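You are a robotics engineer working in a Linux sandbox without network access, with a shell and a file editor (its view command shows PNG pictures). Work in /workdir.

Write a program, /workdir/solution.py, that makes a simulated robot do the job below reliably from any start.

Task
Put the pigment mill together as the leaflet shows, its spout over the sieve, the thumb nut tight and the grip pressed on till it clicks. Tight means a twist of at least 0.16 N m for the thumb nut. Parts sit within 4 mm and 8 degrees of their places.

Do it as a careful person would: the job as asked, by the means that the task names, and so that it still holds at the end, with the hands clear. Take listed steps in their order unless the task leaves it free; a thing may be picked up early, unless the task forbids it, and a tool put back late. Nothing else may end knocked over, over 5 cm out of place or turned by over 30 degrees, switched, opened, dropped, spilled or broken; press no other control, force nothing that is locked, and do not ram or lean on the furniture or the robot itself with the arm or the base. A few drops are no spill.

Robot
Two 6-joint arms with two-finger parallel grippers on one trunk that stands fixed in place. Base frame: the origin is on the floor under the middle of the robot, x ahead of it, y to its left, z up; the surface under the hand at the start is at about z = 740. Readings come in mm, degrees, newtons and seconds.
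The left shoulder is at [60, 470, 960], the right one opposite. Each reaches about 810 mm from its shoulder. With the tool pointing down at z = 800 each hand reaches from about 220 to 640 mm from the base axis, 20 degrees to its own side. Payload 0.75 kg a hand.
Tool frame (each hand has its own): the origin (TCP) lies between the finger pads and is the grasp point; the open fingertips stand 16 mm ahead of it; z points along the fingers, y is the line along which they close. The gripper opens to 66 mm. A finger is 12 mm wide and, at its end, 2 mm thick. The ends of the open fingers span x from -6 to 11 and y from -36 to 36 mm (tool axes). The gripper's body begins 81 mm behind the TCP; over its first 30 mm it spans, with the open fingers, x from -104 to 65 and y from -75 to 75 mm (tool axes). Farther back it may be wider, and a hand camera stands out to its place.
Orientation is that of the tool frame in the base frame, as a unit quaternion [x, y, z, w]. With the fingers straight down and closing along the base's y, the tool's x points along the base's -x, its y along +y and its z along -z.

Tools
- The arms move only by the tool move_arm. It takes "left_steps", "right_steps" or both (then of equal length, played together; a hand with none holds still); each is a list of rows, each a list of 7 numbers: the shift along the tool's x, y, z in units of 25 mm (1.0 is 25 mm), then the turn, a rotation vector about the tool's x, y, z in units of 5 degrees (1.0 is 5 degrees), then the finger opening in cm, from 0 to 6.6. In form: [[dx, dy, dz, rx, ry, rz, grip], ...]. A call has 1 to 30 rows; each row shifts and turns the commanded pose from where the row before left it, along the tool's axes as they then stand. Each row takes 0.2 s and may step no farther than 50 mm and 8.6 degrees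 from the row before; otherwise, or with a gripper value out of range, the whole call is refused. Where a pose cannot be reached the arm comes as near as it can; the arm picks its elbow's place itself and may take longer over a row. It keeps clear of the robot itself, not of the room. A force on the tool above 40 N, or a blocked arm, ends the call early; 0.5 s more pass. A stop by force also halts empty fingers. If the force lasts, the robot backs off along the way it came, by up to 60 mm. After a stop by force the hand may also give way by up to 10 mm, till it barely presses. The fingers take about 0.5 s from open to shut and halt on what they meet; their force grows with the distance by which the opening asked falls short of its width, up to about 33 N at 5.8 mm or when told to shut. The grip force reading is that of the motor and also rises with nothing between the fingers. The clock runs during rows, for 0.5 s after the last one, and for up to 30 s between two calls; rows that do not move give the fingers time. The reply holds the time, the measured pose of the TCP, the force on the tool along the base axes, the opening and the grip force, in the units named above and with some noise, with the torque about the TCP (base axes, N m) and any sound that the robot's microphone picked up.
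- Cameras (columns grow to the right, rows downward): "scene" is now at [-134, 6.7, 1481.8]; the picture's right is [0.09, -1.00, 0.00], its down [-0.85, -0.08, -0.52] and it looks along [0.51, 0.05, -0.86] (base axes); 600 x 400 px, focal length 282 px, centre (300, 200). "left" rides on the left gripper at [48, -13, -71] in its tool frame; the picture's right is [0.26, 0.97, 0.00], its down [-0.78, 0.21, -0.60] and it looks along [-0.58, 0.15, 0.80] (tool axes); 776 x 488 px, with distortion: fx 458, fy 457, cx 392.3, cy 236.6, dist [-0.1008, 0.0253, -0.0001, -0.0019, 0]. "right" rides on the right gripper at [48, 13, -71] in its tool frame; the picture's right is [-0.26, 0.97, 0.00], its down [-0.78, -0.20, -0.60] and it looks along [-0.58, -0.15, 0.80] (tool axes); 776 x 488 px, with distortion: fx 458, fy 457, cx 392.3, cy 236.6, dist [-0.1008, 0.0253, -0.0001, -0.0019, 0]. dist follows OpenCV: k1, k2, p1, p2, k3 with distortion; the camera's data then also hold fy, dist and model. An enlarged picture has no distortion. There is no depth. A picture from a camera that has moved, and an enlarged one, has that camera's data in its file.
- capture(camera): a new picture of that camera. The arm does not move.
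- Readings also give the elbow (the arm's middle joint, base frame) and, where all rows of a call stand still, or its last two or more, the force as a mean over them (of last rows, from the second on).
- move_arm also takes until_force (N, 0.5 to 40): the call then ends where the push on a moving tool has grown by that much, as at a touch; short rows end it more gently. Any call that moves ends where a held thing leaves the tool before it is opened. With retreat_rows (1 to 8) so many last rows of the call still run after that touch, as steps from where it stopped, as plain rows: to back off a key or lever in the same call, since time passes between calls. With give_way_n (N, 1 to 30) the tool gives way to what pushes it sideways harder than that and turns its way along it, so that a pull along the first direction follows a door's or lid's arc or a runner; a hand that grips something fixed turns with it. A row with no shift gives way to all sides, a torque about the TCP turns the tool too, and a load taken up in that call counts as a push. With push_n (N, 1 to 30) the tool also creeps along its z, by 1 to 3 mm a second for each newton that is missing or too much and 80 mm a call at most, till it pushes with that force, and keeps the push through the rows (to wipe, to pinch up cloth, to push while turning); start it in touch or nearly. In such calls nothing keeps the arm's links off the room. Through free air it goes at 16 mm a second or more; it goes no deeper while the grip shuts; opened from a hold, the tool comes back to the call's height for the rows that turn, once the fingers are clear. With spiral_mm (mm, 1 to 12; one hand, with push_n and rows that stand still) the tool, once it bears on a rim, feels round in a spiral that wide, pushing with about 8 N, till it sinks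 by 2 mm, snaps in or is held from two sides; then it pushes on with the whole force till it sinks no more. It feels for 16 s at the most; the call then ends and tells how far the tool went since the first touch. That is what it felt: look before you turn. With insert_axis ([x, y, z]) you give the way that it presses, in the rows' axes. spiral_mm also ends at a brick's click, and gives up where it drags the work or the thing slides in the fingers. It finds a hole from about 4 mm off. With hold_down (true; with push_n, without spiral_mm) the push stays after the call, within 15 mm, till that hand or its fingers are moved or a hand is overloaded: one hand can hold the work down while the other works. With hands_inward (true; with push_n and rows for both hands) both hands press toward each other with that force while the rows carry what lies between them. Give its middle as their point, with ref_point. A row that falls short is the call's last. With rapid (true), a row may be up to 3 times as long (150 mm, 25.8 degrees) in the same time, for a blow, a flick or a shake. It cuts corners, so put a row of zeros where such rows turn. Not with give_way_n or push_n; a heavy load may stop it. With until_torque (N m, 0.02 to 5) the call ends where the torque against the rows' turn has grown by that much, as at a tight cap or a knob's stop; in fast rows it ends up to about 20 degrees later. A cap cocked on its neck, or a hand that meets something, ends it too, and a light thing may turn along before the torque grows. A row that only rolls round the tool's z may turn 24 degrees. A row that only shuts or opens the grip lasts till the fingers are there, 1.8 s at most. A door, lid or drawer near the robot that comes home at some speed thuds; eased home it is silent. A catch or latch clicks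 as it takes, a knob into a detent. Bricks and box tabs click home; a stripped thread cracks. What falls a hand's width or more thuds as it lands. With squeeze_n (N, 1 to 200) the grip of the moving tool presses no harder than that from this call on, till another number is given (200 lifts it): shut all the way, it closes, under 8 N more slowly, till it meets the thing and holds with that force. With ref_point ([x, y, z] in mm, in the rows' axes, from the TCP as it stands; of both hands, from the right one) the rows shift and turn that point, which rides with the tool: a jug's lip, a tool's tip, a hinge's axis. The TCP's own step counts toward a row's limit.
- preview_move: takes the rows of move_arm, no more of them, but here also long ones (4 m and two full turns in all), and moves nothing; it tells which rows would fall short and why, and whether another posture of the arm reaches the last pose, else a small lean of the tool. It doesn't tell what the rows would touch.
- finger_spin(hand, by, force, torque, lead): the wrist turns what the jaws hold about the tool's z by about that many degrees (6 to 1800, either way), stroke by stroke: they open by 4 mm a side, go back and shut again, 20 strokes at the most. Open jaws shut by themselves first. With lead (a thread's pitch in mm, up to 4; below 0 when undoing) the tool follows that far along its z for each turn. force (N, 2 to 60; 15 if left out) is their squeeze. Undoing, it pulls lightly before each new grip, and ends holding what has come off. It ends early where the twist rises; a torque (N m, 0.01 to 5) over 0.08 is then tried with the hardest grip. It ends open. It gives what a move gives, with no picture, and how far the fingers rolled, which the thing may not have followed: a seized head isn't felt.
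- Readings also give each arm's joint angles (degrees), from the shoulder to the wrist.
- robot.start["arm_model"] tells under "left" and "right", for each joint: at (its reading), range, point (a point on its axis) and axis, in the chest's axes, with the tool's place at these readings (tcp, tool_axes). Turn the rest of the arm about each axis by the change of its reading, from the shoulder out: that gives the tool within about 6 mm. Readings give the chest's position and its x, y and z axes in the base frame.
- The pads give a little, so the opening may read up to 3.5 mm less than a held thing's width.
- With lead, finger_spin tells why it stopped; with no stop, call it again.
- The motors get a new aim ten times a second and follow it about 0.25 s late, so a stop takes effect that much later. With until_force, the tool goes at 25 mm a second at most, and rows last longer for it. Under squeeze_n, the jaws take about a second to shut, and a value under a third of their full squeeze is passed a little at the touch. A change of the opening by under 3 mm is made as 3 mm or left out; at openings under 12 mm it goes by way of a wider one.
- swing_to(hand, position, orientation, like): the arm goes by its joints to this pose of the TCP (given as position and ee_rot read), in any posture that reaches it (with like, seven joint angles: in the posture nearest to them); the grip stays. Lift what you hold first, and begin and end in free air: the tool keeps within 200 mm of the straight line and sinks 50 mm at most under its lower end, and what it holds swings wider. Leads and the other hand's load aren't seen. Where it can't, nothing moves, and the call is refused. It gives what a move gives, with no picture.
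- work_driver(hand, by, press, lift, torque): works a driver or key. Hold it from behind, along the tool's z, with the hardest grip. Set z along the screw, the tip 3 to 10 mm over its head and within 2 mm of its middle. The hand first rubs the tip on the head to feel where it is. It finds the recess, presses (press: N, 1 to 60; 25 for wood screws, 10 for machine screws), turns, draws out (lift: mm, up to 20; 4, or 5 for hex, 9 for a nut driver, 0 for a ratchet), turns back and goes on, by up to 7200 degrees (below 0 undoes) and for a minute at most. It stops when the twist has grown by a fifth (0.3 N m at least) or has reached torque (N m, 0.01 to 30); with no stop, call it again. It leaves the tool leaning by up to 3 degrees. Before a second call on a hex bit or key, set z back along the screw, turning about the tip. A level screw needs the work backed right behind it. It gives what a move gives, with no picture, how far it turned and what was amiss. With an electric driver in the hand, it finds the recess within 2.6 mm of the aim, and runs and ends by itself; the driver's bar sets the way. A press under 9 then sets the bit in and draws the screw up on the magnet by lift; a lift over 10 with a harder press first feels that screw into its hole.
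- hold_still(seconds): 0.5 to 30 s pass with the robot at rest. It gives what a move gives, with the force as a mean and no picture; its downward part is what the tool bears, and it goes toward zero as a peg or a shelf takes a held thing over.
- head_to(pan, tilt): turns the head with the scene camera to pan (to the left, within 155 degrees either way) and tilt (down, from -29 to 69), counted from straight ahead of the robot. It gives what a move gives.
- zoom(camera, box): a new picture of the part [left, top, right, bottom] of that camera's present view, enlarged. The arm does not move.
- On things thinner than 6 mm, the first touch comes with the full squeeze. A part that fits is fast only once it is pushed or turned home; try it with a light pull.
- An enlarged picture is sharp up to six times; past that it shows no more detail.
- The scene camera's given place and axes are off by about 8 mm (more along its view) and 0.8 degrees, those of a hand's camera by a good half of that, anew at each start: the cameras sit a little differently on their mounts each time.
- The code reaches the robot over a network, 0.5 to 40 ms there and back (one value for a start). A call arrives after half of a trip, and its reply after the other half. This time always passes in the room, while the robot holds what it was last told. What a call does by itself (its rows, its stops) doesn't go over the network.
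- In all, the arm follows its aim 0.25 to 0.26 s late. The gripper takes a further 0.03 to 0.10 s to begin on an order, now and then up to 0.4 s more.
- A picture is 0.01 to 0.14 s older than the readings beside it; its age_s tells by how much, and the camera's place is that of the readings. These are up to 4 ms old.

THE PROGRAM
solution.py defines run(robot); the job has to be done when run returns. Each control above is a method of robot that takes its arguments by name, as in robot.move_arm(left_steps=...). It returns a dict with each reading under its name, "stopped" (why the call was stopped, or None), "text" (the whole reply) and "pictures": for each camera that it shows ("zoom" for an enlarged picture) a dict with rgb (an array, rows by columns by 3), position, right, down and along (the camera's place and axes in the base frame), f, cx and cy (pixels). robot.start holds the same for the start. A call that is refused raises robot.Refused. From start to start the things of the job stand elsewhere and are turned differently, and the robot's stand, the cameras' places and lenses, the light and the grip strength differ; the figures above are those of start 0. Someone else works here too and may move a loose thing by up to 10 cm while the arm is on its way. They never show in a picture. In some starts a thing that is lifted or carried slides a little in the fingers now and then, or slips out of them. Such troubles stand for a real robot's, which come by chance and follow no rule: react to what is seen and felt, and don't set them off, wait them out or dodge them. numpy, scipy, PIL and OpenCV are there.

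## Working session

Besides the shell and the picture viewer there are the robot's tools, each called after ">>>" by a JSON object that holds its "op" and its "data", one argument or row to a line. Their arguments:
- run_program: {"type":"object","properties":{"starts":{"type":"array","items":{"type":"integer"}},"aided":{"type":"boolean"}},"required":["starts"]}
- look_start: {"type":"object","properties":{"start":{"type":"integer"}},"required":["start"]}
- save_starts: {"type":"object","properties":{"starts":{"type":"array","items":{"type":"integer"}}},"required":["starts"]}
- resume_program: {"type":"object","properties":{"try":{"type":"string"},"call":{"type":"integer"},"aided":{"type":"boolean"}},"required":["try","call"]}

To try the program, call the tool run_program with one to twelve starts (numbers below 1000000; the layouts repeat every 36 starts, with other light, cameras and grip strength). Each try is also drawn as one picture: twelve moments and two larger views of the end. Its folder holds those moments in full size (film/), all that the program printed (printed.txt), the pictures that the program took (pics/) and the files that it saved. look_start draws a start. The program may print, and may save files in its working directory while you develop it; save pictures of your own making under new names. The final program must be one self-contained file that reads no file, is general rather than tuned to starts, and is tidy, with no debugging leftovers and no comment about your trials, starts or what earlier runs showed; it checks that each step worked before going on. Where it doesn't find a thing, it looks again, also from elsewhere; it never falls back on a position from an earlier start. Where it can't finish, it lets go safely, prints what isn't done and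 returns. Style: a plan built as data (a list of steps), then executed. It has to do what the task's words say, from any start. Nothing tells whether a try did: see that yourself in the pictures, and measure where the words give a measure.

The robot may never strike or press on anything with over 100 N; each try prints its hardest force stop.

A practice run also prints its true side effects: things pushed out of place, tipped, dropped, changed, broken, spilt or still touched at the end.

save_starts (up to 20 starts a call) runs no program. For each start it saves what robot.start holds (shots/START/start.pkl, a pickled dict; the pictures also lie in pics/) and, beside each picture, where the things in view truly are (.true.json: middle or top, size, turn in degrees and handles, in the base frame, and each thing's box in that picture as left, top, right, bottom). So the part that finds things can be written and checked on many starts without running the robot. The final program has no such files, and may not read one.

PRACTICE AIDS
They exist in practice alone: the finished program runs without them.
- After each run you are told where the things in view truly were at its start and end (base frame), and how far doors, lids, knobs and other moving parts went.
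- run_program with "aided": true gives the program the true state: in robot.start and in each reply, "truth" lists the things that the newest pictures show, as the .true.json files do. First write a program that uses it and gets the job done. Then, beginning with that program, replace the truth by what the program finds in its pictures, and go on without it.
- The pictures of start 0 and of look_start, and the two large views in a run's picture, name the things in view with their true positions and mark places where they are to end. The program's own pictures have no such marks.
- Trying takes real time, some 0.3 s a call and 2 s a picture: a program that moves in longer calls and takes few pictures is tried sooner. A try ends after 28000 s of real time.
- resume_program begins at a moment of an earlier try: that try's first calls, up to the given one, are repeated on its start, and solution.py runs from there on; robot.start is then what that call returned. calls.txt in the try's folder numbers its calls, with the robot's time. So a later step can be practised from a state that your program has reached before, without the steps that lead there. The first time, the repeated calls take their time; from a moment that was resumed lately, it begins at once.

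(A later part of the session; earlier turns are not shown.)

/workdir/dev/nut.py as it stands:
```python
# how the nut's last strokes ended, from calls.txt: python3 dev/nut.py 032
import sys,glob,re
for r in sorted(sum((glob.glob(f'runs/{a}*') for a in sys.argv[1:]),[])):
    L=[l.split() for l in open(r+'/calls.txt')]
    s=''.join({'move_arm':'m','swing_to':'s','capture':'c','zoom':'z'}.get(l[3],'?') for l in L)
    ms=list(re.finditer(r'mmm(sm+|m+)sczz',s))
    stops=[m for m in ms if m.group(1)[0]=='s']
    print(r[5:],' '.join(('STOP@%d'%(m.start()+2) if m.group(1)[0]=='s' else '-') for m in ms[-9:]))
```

>>> {"op": "run_program", "data": {
  "starts": [30,31,32,33,34,35,130,1001,2002,3003]
}}

```text
start 30: the program ran to its end; ended at 1072 s after 701 calls; force stops 0; side effects: none; picture: runs/033_start30/film.png
truly, at the start (base frame, mm): china cup middle [520.0, -264.0, 769.0], turned 9.0 degrees; brass sieve middle [380.0, -29.0, 757.0], turned 164.0 degrees; copper pan middle [648.0, 373.0, 763.0], turned -115.0 degrees; grey bed stone middle [509.0, 380.0, 768.0], turned -123.0 degrees; red runner stone middle [449.0, 244.0, 769.0], turned -3.0 degrees; crank arm middle [639.0, -203.0, 780.0], turned -90.0 degrees; brass collar middle [559.0, 249.0, 759.0], turned -177.0 degrees; thumb nut middle [468.0, 19.0, 760.0], turned -141.0 degrees; wooden grip middle [459.0, -103.0, 765.0], turned -96.0 degrees; mill work board middle [544.0, 55.0, 751.0], turned -90.0 degrees; mill stand middle [574.0, 50.0, 835.0], turned -90.0 degrees
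truly, at the end (base frame, mm): china cup middle [574.0, 4.0, 781.0], turned 54.0 degrees; brass sieve middle [574.0, 5.0, 801.0], turned 75.0 degrees; copper pan middle [573.0, 78.0, 833.0], turned -90.0 degrees; grey bed stone middle [573.0, 91.0, 843.0], turned 180.0 degrees; red runner stone middle [573.0, 92.0, 876.0], turned 91.0 degrees; crank arm middle [572.0, 108.0, 901.0], turned -89.0 degrees; brass collar middle [573.0, 91.0, 902.0], turned 113.0 degrees; thumb nut middle [573.0, 91.0, 917.0], turned -34.0 degrees; wooden grip middle [572.0, 169.0, 920.0], turned -152.0 degrees
The mill is put together.

start 31: the program ran to its end; ended at 977 s after 722 calls; force stops 0; side effects: none; picture: runs/033_start31/film.png
truly, at the start (base frame, mm): china cup middle [434.0, -173.0, 769.0], turned -161.0 degrees; brass sieve middle [482.0, -377.0, 762.0], turned -144.0 degrees; copper pan middle [568.0, 309.0, 763.0], turned 152.0 degrees; grey bed stone middle [435.0, 326.0, 768.0], turned 153.0 degrees; red runner stone middle [384.0, 161.0, 769.0], turned 26.0 degrees; crank arm middle [539.0, -253.0, 780.0], turned -90.0 degrees; brass collar middle [442.0, 230.0, 759.0], turned 173.0 degrees; thumb nut middle [368.0, -31.0, 760.0], turned 24.0 degrees; wooden grip middle [321.0, -158.0, 765.0], turned -128.0 degrees; mill stand middle [474.0, 0.0, 835.0], turned -90.0 degrees; mill work board middle [444.0, 5.0, 751.0], turned -90.0 degrees
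truly, at the end (base frame, mm): china cup middle [476.0, -48.0, 781.0], turned 79.0 degrees; brass sieve middle [476.0, -47.0, 801.0], turned 127.0 degrees; copper pan middle [475.0, 26.0, 833.0], turned -89.0 degrees; grey bed stone middle [475.0, 39.0, 843.0], turned 89.0 degrees; red runner stone middle [475.0, 40.0, 876.0], turned 91.0 degrees; crank arm middle [475.0, 57.0, 901.0], turned -89.0 degrees; brass collar middle [475.0, 40.0, 902.0], turned -39.0 degrees; thumb nut middle [475.0, 40.0, 917.0], turned 153.0 degrees; wooden grip middle [474.0, 119.0, 920.0], turned -134.0 degrees; blue work t-shirt middle [482.0, 552.0, 784.0], its own corners (two of the hem, then the upper outer ends) [[576.0, 560.0, 744.0], [472.0, 533.0, 742.0], [563.0, 681.0, 752.0], [551.0, 493.0, 741.0]], the middle of its top edge [372.0, 584.0, 744.0], 12% lying open
The mill is put together.

start 32: the program ran to its end; ended at 1012 s after 711 calls; force stops 0; side effects: none; picture: runs/033_start32/film.png
truly, at the start (base frame, mm): china cup middle [405.0, -165.0, 769.0], turned -165.0 degrees; brass sieve middle [503.0, -282.0, 762.0], turned -159.0 degrees; copper pan middle [544.0, 142.0, 763.0], turned -67.0 degrees; grey bed stone middle [494.0, 280.0, 768.0], turned 106.0 degrees; red runner stone middle [590.0, 281.0, 769.0], turned -46.0 degrees; crank arm middle [589.0, -303.0, 780.0], turned -90.0 degrees; brass collar middle [669.0, 254.0, 747.0], turned -26.0 degrees; thumb nut middle [436.0, -50.0, 760.0], turned -173.0 degrees; wooden grip middle [430.0, -287.0, 765.0], turned -93.0 degrees; mill work board middle [494.0, -45.0, 751.0], turned -90.0 degrees; mill stand middle [524.0, -50.0, 835.0], turned -90.0 degrees; blue work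 t-shirt middle [532.0, 502.0, 784.0], its own corners (two of the hem, then the upper outer ends) [[626.0, 510.0, 744.0], [522.0, 483.0, 742.0], [613.0, 631.0, 752.0], [601.0, 443.0, 741.0]], the middle of its top edge [422.0, 534.0, 744.0], 12% lying open
truly, at the end (base frame, mm): china cup middle [523.0, -97.0, 781.0], turned -76.0 degrees; brass sieve middle [524.0, -97.0, 801.0], turned -84.0 degrees; copper pan middle [525.0, -23.0, 833.0], turned -90.0 degrees; grey bed stone middle [525.0, -10.0, 843.0], turned 177.0 degrees; red runner stone middle [525.0, -10.0, 876.0], turned 0.0 degrees; crank arm middle [526.0, 5.0, 901.0], turned -90.0 degrees; brass collar middle [525.0, -10.0, 902.0], turned -57.0 degrees; thumb nut middle [525.0, -10.0, 917.0], turned 12.0 degrees; wooden grip middle [526.0, 67.0, 920.0], turned -131.0 degrees
The mill is put together.

start 33: the program ran to its end; ended at 1643 s after 1025 calls; force stops 0; side effects: none; picture: runs/033_start33/film.png
truly, at the start (base frame, mm): china cup middle [447.0, -121.0, 769.0], turned 168.0 degrees; brass sieve middle [356.0, 223.0, 762.0], turned -126.0 degrees; copper pan middle [584.0, 480.0, 763.0], turned 166.0 degrees; grey bed stone middle [417.0, 406.0, 768.0], turned -169.0 degrees; red runner stone middle [405.0, 317.0, 769.0], turned -107.0 degrees; crank arm middle [539.0, -103.0, 780.0], turned -90.0 degrees; brass collar middle [513.0, 368.0, 759.0], turned 125.0 degrees; thumb nut middle [401.0, -14.0, 760.0], turned -171.0 degrees; wooden grip middle [455.0, -290.0, 753.0], turned 137.0 degrees; mill stand middle [474.0, 150.0, 835.0], turned -90.0 degrees; mill work board middle [444.0, 155.0, 751.0], turned -90.0 degrees; mill leaflet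 middle [735.0, 168.0, 873.0], turned -86.0 degrees
truly, at the end (base frame, mm): china cup middle [476.0, 103.0, 781.0], turned -16.0 degrees; brass sieve middle [351.0, 113.0, 762.0], turned -43.0 degrees; copper pan middle [585.0, 480.0, 763.0], turned 166.0 degrees; grey bed stone middle [417.0, 406.0, 768.0], turned -169.0 degrees; red runner stone middle [405.0, 317.0, 769.0], turned -107.0 degrees; crank arm middle [540.0, -104.0, 780.0], turned -90.0 degrees; brass collar middle [513.0, 368.0, 759.0], turned 125.0 degrees; thumb nut middle [402.0, -14.0, 760.0], turned -171.0 degrees; wooden grip middle [353.0, -58.0, 765.0], turned 84.0 degrees
Could not put the cup into the ring: it is not clear how the cup lies.
Could not put the sieve on the cup: the sieve is not where it was.
Could not put the sieve on the cup: the sieve does not go on.
Could not put the sieve on the cup: the sieve does not go on.
Could not put the sieve on the cup: the sieve does not go on.
Could not put the sieve on the cup: the sieve does not go on.
Could not put the sieve on the cup: the left arm was stopped: stopped in row 6 (left hand): the held thing left the tool; the commanded pose is now the measured one.
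Could not put the sieve on the cup: the sieve does not go on.
Could not put the sieve on the cup: the sieve does not go on.
Could not put the sieve on the cup: the sieve does not go on.
Not done: put the sieve on the cup; put the pan on the post, its spout over the sieve; put the bed stone on the post; put the runner stone on the bed stone; put the crank on the runner stone; put the collar on the crank; screw the thumb nut tight; press the grip on till it clicks; take the hands away.

start 34: the program ran to its end; ended at 1065 s after 786 calls; force stops 0; side effects: none; picture: runs/033_start34/film.png
truly, at the start (base frame, mm): china cup middle [312.0, -22.0, 769.0], turned -137.0 degrees; brass sieve middle [407.0, -329.0, 762.0], turned 36.0 degrees; copper pan middle [600.0, 336.0, 763.0], turned 118.0 degrees; grey bed stone middle [367.0, 374.0, 768.0], turned -113.0 degrees; red runner stone middle [408.0, 229.0, 769.0], turned -126.0 degrees; crank arm middle [539.0, -253.0, 780.0], turned -90.0 degrees; brass collar middle [477.0, 337.0, 759.0], turned -174.0 degrees; thumb nut middle [366.0, -158.0, 760.0], turned -102.0 degrees; wooden grip middle [516.0, -369.0, 765.0], turned 57.0 degrees; mill stand middle [474.0, 0.0, 835.0], turned -90.0 degrees; mill work board middle [444.0, 5.0, 751.0], turned -90.0 degrees; blue work t-shirt middle [482.0, 552.0, 784.0], its own corners (two of the hem, then the upper outer ends) [[576.0, 560.0, 744.0], [472.0, 533.0, 742.0], [563.0, 681.0, 752.0], [551.0, 493.0, 741.0]], the middle of its top edge [372.0, 584.0, 744.0], 12% lying open; mill leaflet middle [745.0, -24.0, 873.0], turned -93.0 degrees
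truly, at the end (base frame, mm): china cup middle [474.0, -48.0, 781.0], turned 149.0 degrees; brass sieve middle [475.0, -48.0, 801.0], turned 165.0 degrees; copper pan middle [476.0, 25.0, 833.0], turned -90.0 degrees; grey bed stone middle [476.0, 39.0, 843.0], turned 90.0 degrees; red runner stone middle [476.0, 38.0, 876.0], turned -180.0 degrees; crank arm middle [476.0, 54.0, 901.0], turned -90.0 degrees; brass collar middle [475.0, 39.0, 902.0], turned 103.0 degrees; thumb nut middle [475.0, 39.0, 917.0], turned 116.0 degrees; wooden grip middle [476.0, 115.0, 920.0], turned -128.0 degrees; blue work t-shirt middle [482.0, 552.0, 784.0], its own corners (two of the hem, then the upper outer ends) [[576.0, 560.0, 744.0], [472.0, 533.0, 742.0], [563.0, 681.0, 752.0], [551.0, 493.0, 741.0]], the middle of its top edge [372.0, 584.0, 744.0], 12% lying open
Could not put the collar on the crank: the left arm was stopped: stopped in row 9 (left hand): the held thing left the tool; the commanded pose is now the measured one.
The mill is put together.

start 35: the program ran to its end; ended at 1098 s after 723 calls; force stops 0; side effects: none; picture: runs/033_start35/film.png
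truly, at the start (base frame, mm): china cup middle [366.0, -103.0, 769.0], turned -43.0 degrees; brass sieve middle [379.0, 74.0, 762.0], turned 180.0 degrees; copper pan middle [566.0, 395.0, 763.0], turned -54.0 degrees; grey bed stone middle [407.0, 443.0, 768.0], turned 143.0 degrees; red runner stone middle [418.0, 344.0, 769.0], turned -44.0 degrees; crank arm middle [589.0, -203.0, 780.0], turned -90.0 degrees; brass collar middle [409.0, 196.0, 759.0], turned -27.0 degrees; thumb nut middle [364.0, -227.0, 760.0], turned 70.0 degrees; wooden grip middle [607.0, -306.0, 765.0], turned -161.0 degrees; mill work board middle [494.0, 55.0, 751.0], turned -90.0 degrees; mill stand middle [524.0, 50.0, 835.0], turned -90.0 degrees
truly, at the end (base frame, mm): china cup middle [527.0, 3.0, 781.0], turned 25.0 degrees; brass sieve middle [527.0, 3.0, 801.0], turned -164.0 degrees; copper pan middle [525.0, 77.0, 833.0], turned -90.0 degrees; grey bed stone middle [525.0, 90.0, 843.0], turned 0.0 degrees; red runner stone middle [526.0, 90.0, 876.0], turned 0.0 degrees; crank arm middle [526.0, 107.0, 901.0], turned -90.0 degrees; brass collar middle [525.0, 90.0, 902.0], turned -136.0 degrees; thumb nut middle [525.0, 90.0, 917.0], turned -59.0 degrees; wooden grip middle [526.0, 168.0, 920.0], turned 121.0 degrees
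Could not put the cup into the ring: the cup has slid in the fingers.
Could not put the cup into the ring: the right arm was stopped: stopped in row 9 (right hand): the held thing left the tool; the commanded pose is now the measured one.
The mill is put together.

start 130: the program ran to its end; ended at 1079 s after 720 calls; force stops 0; side effects: none; picture: runs/033_start130/film.png
truly, at the start (base frame, mm): china cup middle [281.0, -327.0, 765.0], turned 98.0 degrees; brass sieve middle [449.0, -205.0, 762.0], turned -13.0 degrees; copper pan middle [553.0, 436.0, 763.0], turned 169.0 degrees; grey bed stone middle [420.0, 448.0, 768.0], turned 130.0 degrees; red runner stone middle [423.0, 237.0, 769.0], turned -172.0 degrees; crank arm middle [539.0, -203.0, 780.0], turned -90.0 degrees; brass collar middle [355.0, 233.0, 759.0], turned 61.0 degrees; thumb nut middle [312.0, -260.0, 760.0], turned -32.0 degrees; wooden grip middle [309.0, -29.0, 765.0], turned -160.0 degrees; mill stand middle [474.0, 50.0, 835.0], turned -90.0 degrees; mill work board middle [444.0, 55.0, 751.0], turned -90.0 degrees; mill leaflet middle [722.0, 75.0, 873.0], turned -90.0 degrees
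truly, at the end (base frame, mm): china cup middle [476.0, 2.0, 781.0], turned -7.0 degrees; brass sieve middle [477.0, 3.0, 801.0], turned 137.0 degrees; copper pan middle [476.0, 76.0, 833.0], turned -90.0 degrees; grey bed stone middle [476.0, 89.0, 843.0], turned 0.0 degrees; red runner stone middle [475.0, 89.0, 876.0], turned -89.0 degrees; crank arm middle [475.0, 105.0, 901.0], turned -90.0 degrees; brass collar middle [476.0, 90.0, 902.0], turned 68.0 degrees; thumb nut middle [475.0, 89.0, 917.0], turned 57.0 degrees; wooden grip middle [475.0, 166.0, 920.0], turned 61.0 degrees; blue work t-shirt middle [482.0, 603.0, 784.0], its own corners (two of the hem, then the upper outer ends) [[576.0, 611.0, 744.0], [471.0, 584.0, 742.0], [562.0, 731.0, 752.0], [551.0, 543.0, 741.0]], the middle of its top edge [372.0, 634.0, 744.0], 12% lying open
The mill is put together.

start 1001: the program ran to its end; ended at 960 s after 686 calls; force stops 0; side effects: none; picture: runs/033_start1001/film.png
truly, at the start (base frame, mm): china cup middle [285.0, -284.0, 766.0], turned -140.0 degrees; brass sieve middle [465.0, -189.0, 762.0], turned 107.0 degrees; copper pan middle [605.0, 313.0, 761.0], turned 50.0 degrees; grey bed stone middle [372.0, 312.0, 768.0], turned -111.0 degrees; red runner stone middle [345.0, 395.0, 769.0], turned -89.0 degrees; crank arm middle [539.0, -253.0, 780.0], turned -90.0 degrees; brass collar middle [568.0, 144.0, 759.0], turned 12.0 degrees; thumb nut middle [280.0, -61.0, 751.0], turned -140.0 degrees; wooden grip middle [391.0, -93.0, 765.0], turned -7.0 degrees; blue work t-shirt middle [482.0, 552.0, 784.0], its own corners (two of the hem, then the upper outer ends) [[576.0, 560.0, 744.0], [472.0, 533.0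, 742.0], [563.0, 681.0, 752.0], [551.0, 493.0, 741.0]], the middle of its top edge [372.0, 584.0, 744.0], 12% lying open; mill stand middle [474.0, 0.0, 835.0], turned -90.0 degrees; mill work board middle [444.0, 5.0, 751.0], turned -90.0 degrees
truly, at the end (base frame, mm): china cup middle [475.0, -47.0, 781.0], turned 123.0 degrees; brass sieve middle [475.0, -46.0, 801.0], turned 137.0 degrees; copper pan middle [475.0, 27.0, 833.0], turned -90.0 degrees; grey bed stone middle [475.0, 40.0, 843.0], turned 180.0 degrees; red runner stone middle [475.0, 40.0, 876.0], turned -1.0 degrees; crank arm middle [475.0, 57.0, 901.0], turned -90.0 degrees; brass collar middle [474.0, 39.0, 902.0], turned 11.0 degrees; thumb nut middle [475.0, 40.0, 917.0], turned 125.0 degrees; wooden grip middle [475.0, 118.0, 920.0], turned -124.0 degrees; blue work t-shirt middle [482.0, 552.0, 784.0], its own corners (two of the hem, then the upper outer ends) [[576.0, 560.0, 744.0], [472.0, 533.0, 742.0], [563.0, 681.0, 752.0], [551.0, 493.0, 741.0]], the middle of its top edge [372.0, 584.0, 744.0], 12% lying open
The mill is put together.

start 2002: the program ran to its end; ended at 1068 s after 761 calls; force stops 0; side effects: none; picture: runs/033_start2002/film.png
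truly, at the start (base frame, mm): china cup middle [280.0, -327.0, 765.0], turned 98.0 degrees; brass sieve middle [449.0, -205.0, 762.0], turned -13.0 degrees; copper pan middle [553.0, 435.0, 763.0], turned 169.0 degrees; grey bed stone middle [420.0, 448.0, 768.0], turned 130.0 degrees; red runner stone middle [423.0, 237.0, 769.0], turned -172.0 degrees; crank arm middle [539.0, -203.0, 780.0], turned -90.0 degrees; brass collar middle [355.0, 233.0, 759.0], turned 61.0 degrees; thumb nut middle [312.0, -260.0, 760.0], turned -32.0 degrees; wooden grip middle [309.0, -29.0, 765.0], turned -160.0 degrees; mill stand middle [474.0, 50.0, 835.0], turned -90.0 degrees; mill work board middle [444.0, 55.0, 751.0], turned -90.0 degrees; blue work t-shirt middle [482.0, 602.0, 784.0], its own corners (two of the hem, then the upper outer ends) [[576.0, 610.0, 744.0], [472.0, 583.0, 742.0], [563.0, 731.0, 752.0], [551.0, 543.0, 741.0]], the middle of its top edge [372.0, 634.0, 744.0], 12% lying open
truly, at the end (base frame, mm): china cup middle [475.0, 3.0, 781.0], turned -6.0 degrees; brass sieve middle [476.0, 4.0, 801.0], turned -74.0 degrees; copper pan middle [475.0, 77.0, 833.0], turned -90.0 degrees; grey bed stone middle [475.0, 90.0, 843.0], turned 0.0 degrees; red runner stone middle [475.0, 90.0, 876.0], turned -91.0 degrees; crank arm middle [475.0, 107.0, 901.0], turned -91.0 degrees; brass collar middle [475.0, 90.0, 902.0], turned -21.0 degrees; thumb nut middle [475.0, 90.0, 917.0], turned 56.0 degrees; wooden grip middle [475.0, 168.0, 920.0], turned 51.0 degrees; blue work t-shirt middle [482.0, 602.0, 784.0], its own corners (two of the hem, then the upper outer ends) [[576.0, 610.0, 744.0], [472.0, 583.0, 742.0], [563.0, 731.0, 752.0], [551.0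, 543.0, 741.0]], the middle of its top edge [372.0, 634.0, 744.0], 12% lying open
The mill is put together.

start 3003: the program ran to its end; ended at 1009 s after 727 calls; force stops 0; side effects: none; picture: runs/033_start3003/film.png
truly, at the start (base frame, mm): china cup middle [454.0, -272.0, 769.0], turned -76.0 degrees; brass sieve middle [442.0, -177.0, 762.0], turned 40.0 degrees; copper pan middle [565.0, 352.0, 763.0], turned 70.0 degrees; grey bed stone middle [371.0, 292.0, 768.0], turned -170.0 degrees; red runner stone middle [546.0, 186.0, 769.0], turned 177.0 degrees; crank arm middle [539.0, -253.0, 780.0], turned -90.0 degrees; brass collar middle [458.0, 190.0, 759.0], turned -15.0 degrees; thumb nut middle [342.0, 17.0, 760.0], turned -16.0 degrees; wooden grip middle [487.0, -384.0, 765.0], turned 82.0 degrees; mill stand middle [474.0, 0.0, 835.0], turned -90.0 degrees; mill work board middle [444.0, 5.0, 751.0], turned -90.0 degrees
truly, at the end (base frame, mm): china cup middle [474.0, -46.0, 781.0], turned -162.0 degrees; brass sieve middle [475.0, -45.0, 801.0], turned -43.0 degrees; copper pan middle [475.0, 28.0, 833.0], turned -90.0 degrees; grey bed stone middle [475.0, 41.0, 843.0], turned -90.0 degrees; red runner stone middle [474.0, 41.0, 876.0], turned -179.0 degrees; crank arm middle [474.0, 58.0, 901.0], turned -89.0 degrees; brass collar middle [475.0, 41.0, 902.0], turned 59.0 degrees; thumb nut middle [474.0, 41.0, 917.0], turned 68.0 degrees; wooden grip middle [473.0, 119.0, 920.0], turned 73.0 degrees; blue work t-shirt middle [482.0, 553.0, 784.0], its own corners (two of the hem, then the upper outer ends) [[576.0, 561.0, 744.0], [471.0, 534.0, 742.0], [563.0, 681.0, 752.0], [551.0, 493.0, 741.0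]], the middle of its top edge [372.0, 584.0, 744.0], 12% lying open
Could not put the sieve on the cup: the right arm was stopped: stopped in row 9 (right hand): the held thing left the tool; the commanded pose is now the measured one.
The mill is put together.
```

View /workdir/runs/033_start33/film.png

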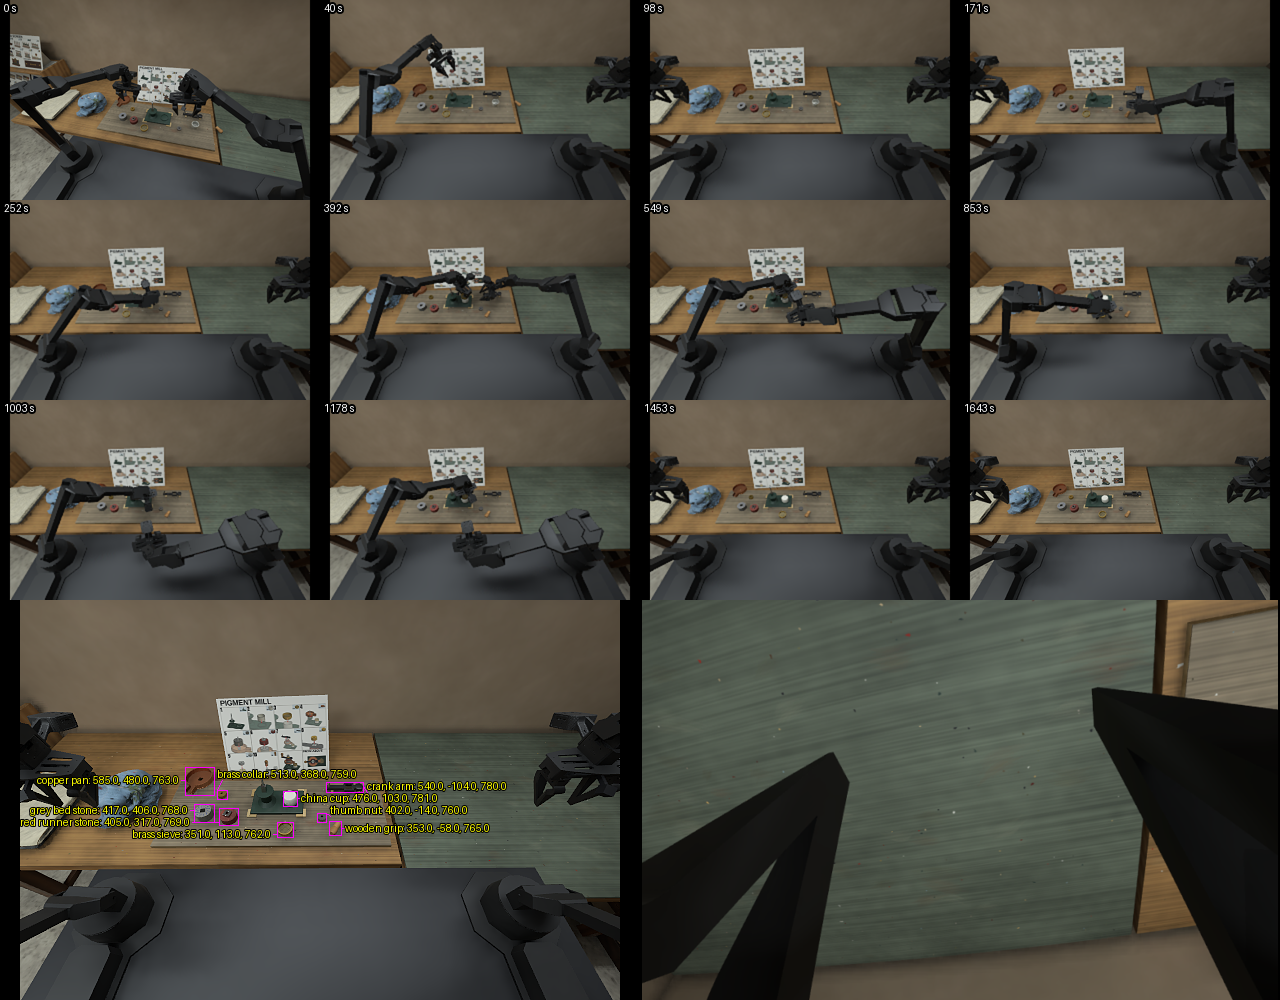

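```bash
cd /workdir && python3 dev/nut.py 033; ls runs/033_start33/pics | grep png | tr '\n' ' ' | sed 's/.png//g' | cut -c1-3000; cat dev/m.py
```

```text
033_start1001 - - - - - - - STOP@587 STOP@597
033_start130 - - - - - - - STOP@645 STOP@655
033_start2002 - - - - - - STOP@663 STOP@673
033_start30 - - - - - - - STOP@594 STOP@604
033_start3003 - - - - - - - STOP@652 STOP@662
033_start31 - - - - - - STOP@621 STOP@631
033_start32 - - - - - - - STOP@595 STOP@605
033_start33 
033_start34 - - - - - - - STOP@685 STOP@695
033_start35 - - - - - - - STOP@620 STOP@630
000_left 000_right 000_scene 010_scene 011_zoom 012_zoom 013_zoom 014_zoom 015_zoom 016_zoom 017_zoom 018_zoom 019_zoom 020_zoom 021_zoom 022_zoom 023_zoom 024_zoom 025_zoom 026_zoom 027_zoom 028_zoom 029_zoom 030_zoom 031_zoom 032_zoom 033_zoom 034_zoom 035_zoom 039_left 041_left 043_left 046_left 049_left 051_left 054_left 056_left 059_left 066_right 068_right 070_right 073_right 075_right 078_right 080_right 083_right 085_right 089_zoom 090_zoom 091_zoom 092_zoom 093_zoom 094_zoom 095_zoom 096_zoom 097_zoom 098_zoom 099_zoom 1000_zoom 1002_left 1003_zoom 1004_zoom 100_zoom 1013_left 1014_zoom 1015_zoom 1017_left 1018_zoom 1019_zoom 101_zoom 1031_left 1032_zoom 1033_zoom 1035_left 1036_zoom 1037_zoom 103_zoom 1047_left 1048_zoom 1049_zoom 104_zoom 1051_left 1052_zoom 1053_zoom 105_zoom 1064_left 1065_zoom 1066_zoom 106_zoom 1072_left 1077_left 107_zoom 108_zoom 109_zoom 110_zoom 111_zoom 112_zoom 113_zoom 116_right 118_right 123_right 125_right 135_zoom 136_zoom 137_zoom 138_zoom 139_zoom 140_zoom 141_zoom 142_zoom 143_zoom 144_zoom 145_zoom 146_zoom 149_right 151_right 158_zoom 159_zoom 160_zoom 161_zoom 162_zoom 163_zoom 164_zoom 165_zoom 166_zoom 167_zoom 168_zoom 169_zoom 172_right 174_right 179_right 183_right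 194_left 196_left 200_left 205_left 206_zoom 207_zoom 209_left 210_zoom 211_zoom 213_left 214_zoom 215_zoom 219_left 220_zoom 221_zoom 227_zoom 228_zoom 229_zoom 230_zoom 231_zoom 232_zoom 233_zoom 234_zoom 235_zoom 236_zoom 237_zoom 238_zoom 240_left 246_zoom 247_zoom 248_zoom 249_zoom 250_zoom 251_zoom 252_zoom 253_zoom 254_zoom 255_zoom 256_zoom 257_zoom 261_left 263_left 267_left 272_left 273_zoom 274_zoom 276_left 277_zoom 278_zoom 288_left 289_zoom 290_zoom 292_left 293_zoom 294_zoom 307_left 308_zoom 309_zoom 311_left 312_zoom 313_zoom 325_left 326_zoom 327_zoom 329_left 330_zoom 331_zoom 343_left 344_zoom 345_zoom 351_left 355_left 362_zoom 363_zoom 364_zoom 365_zoom 366_zoom 367_zoom 368_zoom 369_zoom 370_zoom 371_zoom 372_zoom 373_zoom 376_left 378_left 382_left 387_left 388_zoom 389_zoom 391_left 392_zoom 393_zoom 402_left 403_zoom 404_zoom 407_left 408_zoom 409_zoom 411_left 412_zoom 413_zoom 423_left 424_zoom 425_zoom 428_left 429_zoom 430_zoom 432_left 433_zoom 434_zoom 443_left 444_zoom 445_zoom 447_left 448_zoom 449_zoom 461_left 462_zoom 463_zoom 470_left 475_left 482_zoom 483_zoom 484_zoom 485_zoom 486_zoom 487_zoom 488_zoom 489_zoom 490_zoom 491_zoom 492_zoom 493_zoom 497_left 499_left 503_left 507_left 508_zoom 509_zoom 512_left 513_zoom 514_zoom 524_left 525_zoom 526_zoom 528_left 529_zoom 530_zoom 533_left 534_zoom 535_zoom 545_left 546_zoom 547_zoom 549_left 550_zoom 551_zoom 562_left 563_zoom 564_zoom 566_left 567_zoom 568_zoom 579_left 580_zoom 581_zoom 587_left 590_left 598_zoom 599_zoom 600_zoom 601_zoom 602_zoom 603_zoom 604_zoom 605_zoom 606_zoom 607_zoom 608_zoom 609_zoom 611_left 613_left 618_left 625_left 626_zoom 627_zoom 629_left 630_zoom 631_zoom 640_left 641_zoom 642_zoom 644_left 645_zoom 646_zoom
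import sys,glob,cv2,numpy as np
# usage: m.py rundir n1 n2 ... [-w width] -> /tmp/m.jpg
a=sys.argv[1:]; w=900
if '-w' in a: i=a.index('-w'); w=int(a[i+1]); del a[i:i+2]
d=glob.glob('/workdir/runs/'+a[0]+'*')[0]; ims=[]
for n in a[1:]:
    p=glob.glob(f'{d}/v/{int(n):03d}_*')[0] if n.isdigit() else glob.glob(f'{d}/{n}*')[0]
    im=cv2.imread(p); im=cv2.resize(im,(w,int(w*488/776)),interpolation=cv2.INTER_AREA); cv2.putText(im,p.split('/')[-1],(5,18),0,.55,(255,255,255),2); ims.append(im)
c=2 if w>650 else 3
while len(ims)%c: ims.append(ims[0]*0)
cv2.imwrite('/tmp/m.jpg',np.vstack([np.hstack(ims[i:i+c]) for i in range(0,len(ims),c)]),[1,88])
```

```bash
cd /workdir && python3 dev/m.py 033_start33 pics/149_right.png pics/151_right.png pics/172_right.png pics/174_right.png pics/179_right.png pics/183_right.png pics/194_left.png pics/200_left.png pics/219_left.png -w 600; sed -n 108,175p runs/033_start33/calls.txt | awk '{printf "%s:%s(%.0f) ", $1,substr($4,1,1),$2} END{print ""}'
```

```text
108:m(146) 109:c(146) 110:m(148) 111:m(149) 112:m(150) 113:m(152) 114:m(154) 115:m(159) 116:s(160) 117:z(160) 118:z(160) 119:z(160) 120:z(160) 121:z(160) 122:z(160) 123:z(160) 124:z(160) 125:z(160) 126:z(160) 127:z(160) 128:z(160) 129:m(171) 130:c(171) 131:m(173) 132:c(173) 133:s(175) 134:s(175) 135:m(178) 136:m(184) 137:s(184) 138:z(184) 139:z(184) 140:z(184) 141:z(185) 142:z(185) 143:z(185) 144:z(185) 145:z(185) 146:z(185) 147:z(185) 148:z(185) 149:z(185) 150:m(194) 151:c(194) 152:m(196) 153:c(196) 154:m(198) 155:m(199) 156:m(200) 157:m(202) 158:c(203) 159:m(210) 160:m(214) 161:c(214) 162:m(216) 163:m(218) 164:m(219) 165:m(220) 166:m(222) 167:m(230) 168:s(231) 169:m(236) 170:c(236) 171:m(238) 172:c(238) 173:m(240) 174:m(242) 175:m(244) 
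```

View /tmp/m.jpg

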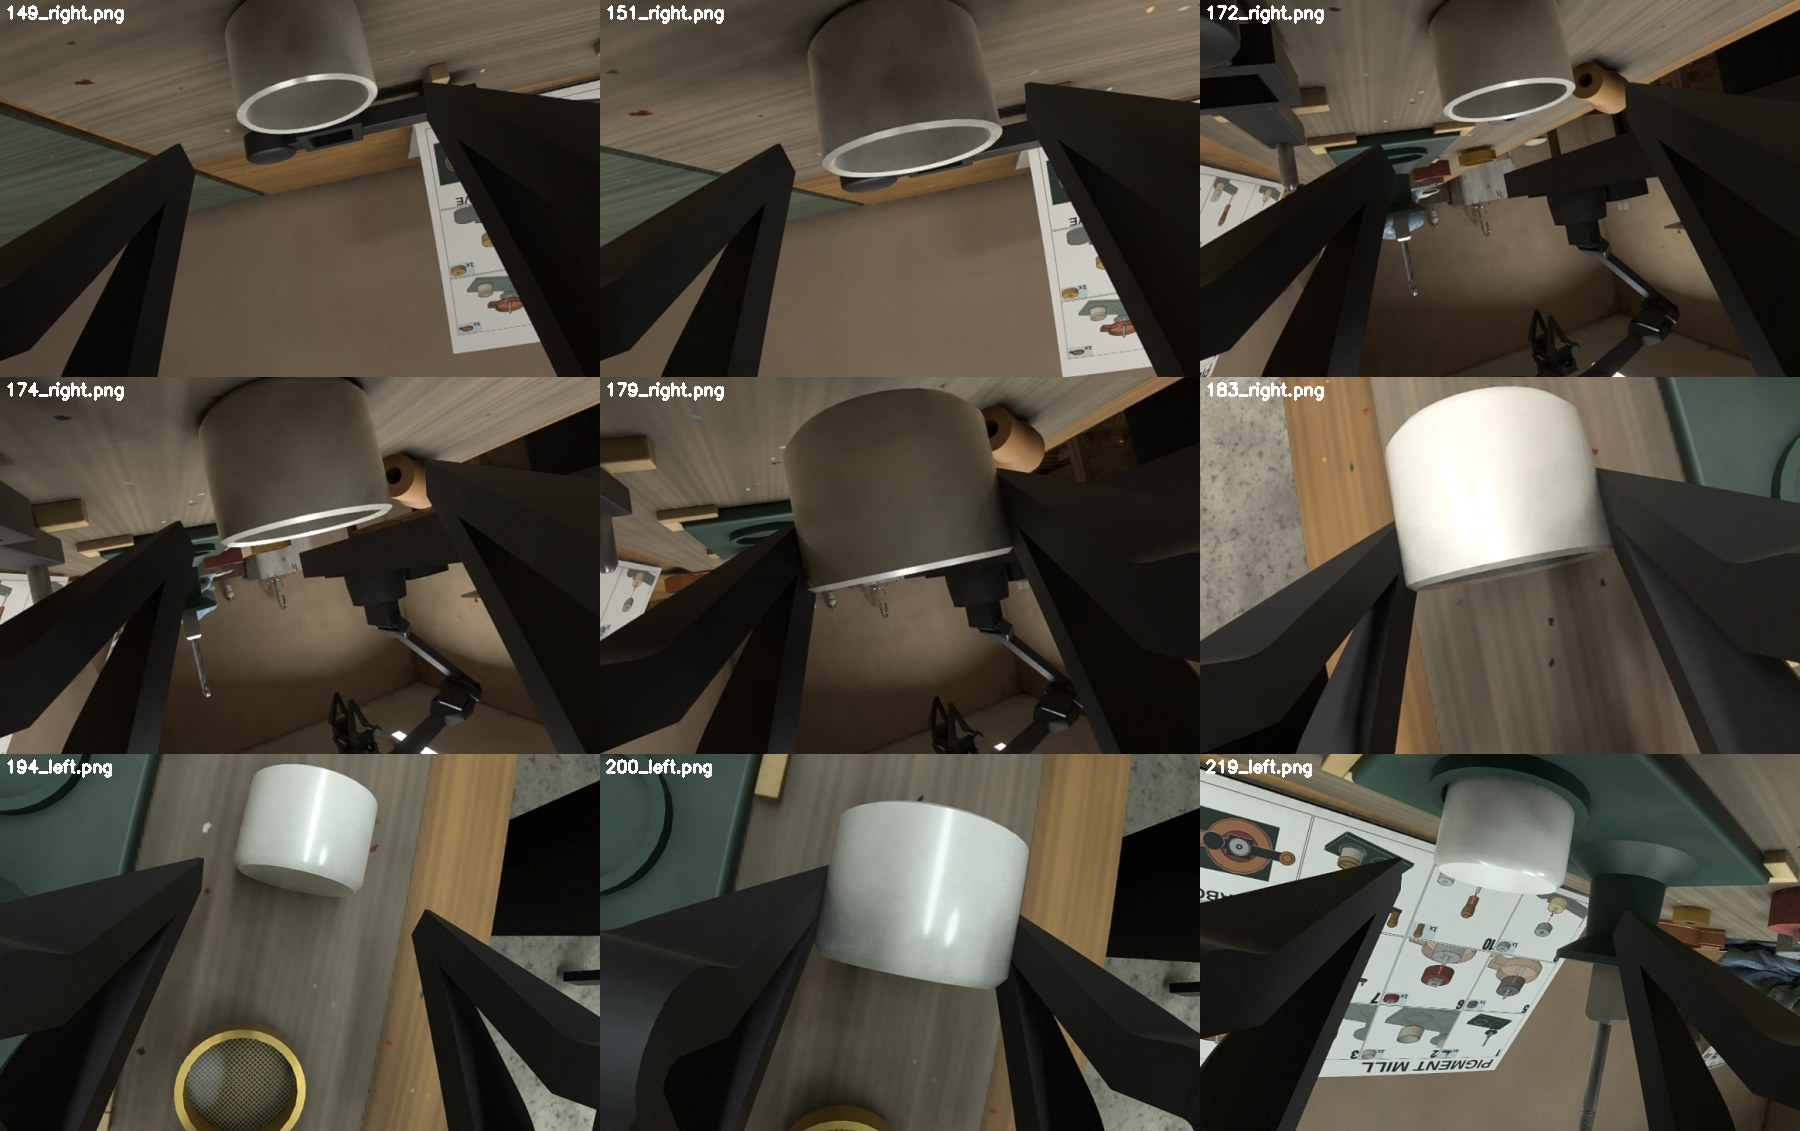

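```bash
cd /workdir && cat dev/off.py; echo ------; cat dev/det.py; echo ------; cat dev/e1.py; echo -----; cat dev/mc.py; echo ----; cat dev/r.py; sed -n 118,145p src/g_job.py; grep -n "#DEV" src/f_find.py | cut -c1-250; ls data
```

```text
import glob,sys
exec(''.join(open(f).read() for f in sorted(glob.glob('/workdir/src/*.py')))+open('/workdir/dev/hooks.py').read())
DEV['log']=sys.stdout
class Fake:
    start=None
DEV['robot']=Fake()
def load(path):
    return freshen(U(open(path,'rb')).load()[0])
------
exec(open('/workdir/dev/sv.py').read())
GT,_=pickle.load(open('/workdir/data/survey/gt.pkl','rb'))
ORDER=['pan','crank','runner stone','cup','bed stone','sieve','collar','grip','thumb nut']
ims=[]; DEV['log']=open('/dev/null','w'); DEV['all']=False
for n in map(int,sys.argv[2:]):
    f,v,s=survey(n); t0=time.time(); S=Search(f.bench,v); out=[]
    tr=s['truth']; st=tr['mill stand']; move=f.bench.stand.T@inv(pose(st['centre'])@rz(st['yaw'])@shift(-40,0,-83))
    for k in sorted(ORDER,key=lambda k:-f.parts[k].radius):
        p=f.parts[k]; DEV['res']=[]; S.find(p,False); sc=DEV['score']
        t=tr[TRUE[k]]; c=p.shape.corners; d=apply(p.T,(c.min(0)+c.max(0))/2)-apply(move,t['centre'])
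        best=max(DEV['res'],key=lambda r:r[0],default=(0,0))
        other=max([r[0] for r in DEV['res'] if norm(r[2][:3,3]-p.T[:3,3])>60],default=0)
        alt=max([r[0] for r in DEV['res'] if norm(r[2][:3,3]-p.T[:3,3])<=60 and angle_between(r[2][:3,2],p.T[:3,2])>20],default=0)
        dy=wrap(twist(inv(move)@p.T)-t['yaw'],p.symmetry) if p.symmetry else 0
        bad=norm(d)>4 or abs(lean(p.T)-t['tilt'])>6 or abs(dy)>6 or sc<.5 or other>sc-.2
        if bad: print(n,k,f'{sc:.2f}',best[1],f'other {other:.2f} alt {alt:.2f}',d,f"tilt {lean(p.T):.0f}/{t['tilt']} dyaw {dy:.0f}"); ims.append(crop(v,p,W=300,H=240)); o=max([r for r in DEV['res'] if norm(r[2][:3,3]-p.T[:3,3])>60],key=lambda r:r[0],default=(0,0,p.T)); ims.append(crop(v,Frame(o[2],shape=p.shape),W=300,H=240)); print('    other',o[1],o[2][:3,3],lean(o[2]).round())
        p.found=False; T=p.T; bl=S.blobs(p,12); rank=np.argmin(norm(bl-apply(GT[n][k],p.middle),axis=1)); p.found=sc>.5; out.append(f'{sc:.2f}/{other:.2f}/{alt:.2f}#{rank}')
    print(n,f'{time.time()-t0:.0f}s',*out,flush=True)
if ims: sheet(ims,6,f'/tmp/m{sys.argv[1]}.jpg')
------
def body(robot):
    execute(Fitter(robot), PLAN)
-----
exec(open('/workdir/dev/off.py').read())
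import io
DEV['log']=io.StringIO()
f=load('runs/023_start40/ck_3.pkl'); b=f.bench
for a in f.arms: a.calibration[:]=0; a.trim=np.eye(4); a.q=PARKED.copy(); a.tool.T=a.tool_at(a.q)
rng=np.random.default_rng(int(sys.argv[1])); N=int(sys.argv[2]); mode=sys.argv[3]; names=[n for n in f.parts if len(sys.argv)<5 or any(a in n for a in sys.argv[4:])]
ST=[(474,-200),(474,-50),(474,0),(474,50),(474,150),(524,-50),(524,0),(524,50),(574,0),(574,50),(524,100),(574,-50),(474,-100),(474,100)]
if mode=='far': ST=[(574,y) for y in range(-200,151,50)]; mode='up'
def drop(p,x,y,R):
    p.parent=None; p.T=pose((x,y,900))@R@pose(-p.middle)
    pts=apply(inv(b.board.world),apply(p.T,p.shape.skin)); g=ground(pts)
    p.T=lifted(p.T,-(pts[:,2]-g).min()); return np.ptp(g)
order=list(f.parts)
for n in names:
    bad=0; costs=[]; t0=time.time(); legs=0
    for _ in range(N):
        sx,sy=ST[rng.integers(len(ST))]; b.board.T=b.stand.T=shift(sx,sy+40,752)@rz(-90)
        for k,m in enumerate(order):
            q=f.parts[m]; q.found=q.seated=k<order.index(n)
            if q.seated: q.parent=None; q.T=b.stand.T@q.seat; b.set_seated(q)
        p=f.parts[n]; p.found=True; p.on_mill=False
        while True:
            left=n in('pan','bed stone','runner stone','collar')
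            x=sx+(rng.uniform(30,130) if n=='pan' else rng.uniform(-140,160) if left else rng.uniform(-230,175)); y=sy+(rng.uniform(140,420) if left else rng.uniform(-470,50))
            R=rz(rng.uniform(0,360))
            if n=='crank': x,y,R=sx+65,sy-270,rz(-90)
            if mode=='side' or (n=='grip' and mode=='up'): R=R@rx(85 if n=='grip' else 90)@rz(rng.uniform(0,360))
            if mode=='down': R=R@rx(180)
            e=drop(p,x,y,R)
            if n=='crank' or (e==0 and x<715 and x>240 and min(norm(np.array([x-60,y-s])) for s in(-470,470))<655 and clearance(apply(p.T,p.shape.skin)[None],np.zeros(len(p.shape.skin)),[t for t in b.obstacles(p)[2:] if t is not b.board])[0]>8): break
        try:
            mv=b.next_move(p,-FIRST_STROKE if n=='thumb nut' else 0)
            if mv is None: t1=time.time(); sh=b.best_shove(p); print('  shove',n,(sx,sy),p.centre,p.T[:3,2],sh[0].name,sh[1][:3,2],sh[2],round(time.time()-t1))
            else: legs+=not mv.last; costs.append(float(DEV['log'].getvalue().split('route '+n)[-1].split()[0]))
        except Trouble: bad+=1; print('  fail',n,(sx,sy),p.centre,p.T[:3,2])
    print(n,'bad',bad,'of',N,'2legs',legs,'cost',np.percentile(costs or [0],[50,90,100]).round(1),'t',round((time.time()-t0)/N,1),flush=True)
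----
def body(robot):
    f = restore('/workdir/runs/028_start85/ck_trouble554.pkl')
    execute(f, PLAN[11:])
    def spot(self, arm, part, reach):
        """Looks for a loose part within reach mm of where it is thought to lie. Returns how well it matches."""
        view, things = arm.look(), self.bench.solids()
        expected, centre = part.T, part.centre
        pixel, results = view.pixels(centre), [(0.0, expected)]

        def best_with(starts, reaches, handicap=0.0):
            for part.T in starts:
                fit([(view, part)], {part: (4, 4, 4 if part.on_mill else 1.5, 4, 4, 4)}, things, reaches)
                results.append((fit([(view, part)], {part: (2, 2, 1, 2, 2, 2)}, things, (4, 3, 2))[0][0] - handicap, part.T))
            return max(results, key=lambda result: result[0])

        found = matches(view, part, things, reach * view.f[0] / norm(centre - view.frame.world[:3, 3]), count=3)
        score, T = best_with([pose(level_point(view, pixel + offset, centre[2]) - centre) @ expected for *_, offset in found], (16, 10, 6))
        if score < 0.5:
            score, T = best_with([Search(self.bench, view).match_near(part, centre, reach)[1]], (6,))
        if 0.35 < score < 0.7:
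            score, T = best_with([pose(T[:3, 3] + step, expected[:3, :3]) for step in NUDGES], (12, 8, 6))
            if part.fallen and part.symmetry < 360:
                flipped = T @ pose(part.middle) @ rx(180) @ pose(-part.middle)
                score, T = best_with([pose(step) @ flipped for step in NUDGES], (12, 8, 6), handicap=0.07)
        part.T = T
        dev_draw('spot ' + part.name, view, [part], things, (score, gap(expected, part.T)))  #DEV
        log('  ', dev_truth(self, part))  #DEV
        if score < 0.48:
            part.T, part.found = expected, False
            part.missed_at.append(centre)
            raise Trouble(f"the {part.name} is not where it was")
110:        DEV['judge'] = np.array([edges, colour, len(inner) / len(skin)])  #DEV
126:            DEV.setdefault('res', []).append((results[-1][0], DEV.get('judge'), part.T))  #DEV
148:        DEV['score'] = score  #DEV
149:        log('find', part.name, round(score, 2), part.centre, lean(part.T).round(), 'mill' * part.on_mill)  #DEV
157:        log('confirm', part.name, round(score, 2), moved) if score < 0.6 or norm(moved[:3]) > 4 else None  #DEV
217:        log('fit_stand', np.array([r[0] for r in results]))  #DEV
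232:                dev_draw('stand', close, [bench.stand, bench.brackets, bench.board], (), (score,))  #DEV
246:        log('stand', self.bench.stand.T[:3, 3], heading(self.bench.stand.T[:3, 0]), 'eye', gap(told, self.eye.T))  #DEV
259:        log('leaflet', np.sort([r[0] for r in results])[::-1][:21:3], T[:3, 3], heading(T[:3, 0]))  #DEV
267:            before = body.T  #DEV
269:            log('slid', gap(before, body.T)) if norm(gap(before, body.T)) > 0.3 else None  #DEV
276:        dev_draw('parts', search.view, [part for part in loose if part.found], ())  #DEV
final_v1.py
final_v2.py
src_027
src_028
src_030
src_031
src_033
survey
```

```bash
cd /workdir && ls runs/032_start23/pics | grep -E "(left|right).png" | sort -n | sed -n 21,29p | tr '\n' ' '; python3 dev/m.py 032_start23 $(ls runs/032_start23/pics | grep -E "(left|right).png" | sort -n | sed -n 21,26p | sed 's/^/pics\//') -w 420
```

```text
117_right.png 138_right.png 140_right.png 144_right.png 150_right.png 154_right.png 158_right.png 163_right.png 185_right.png 
```

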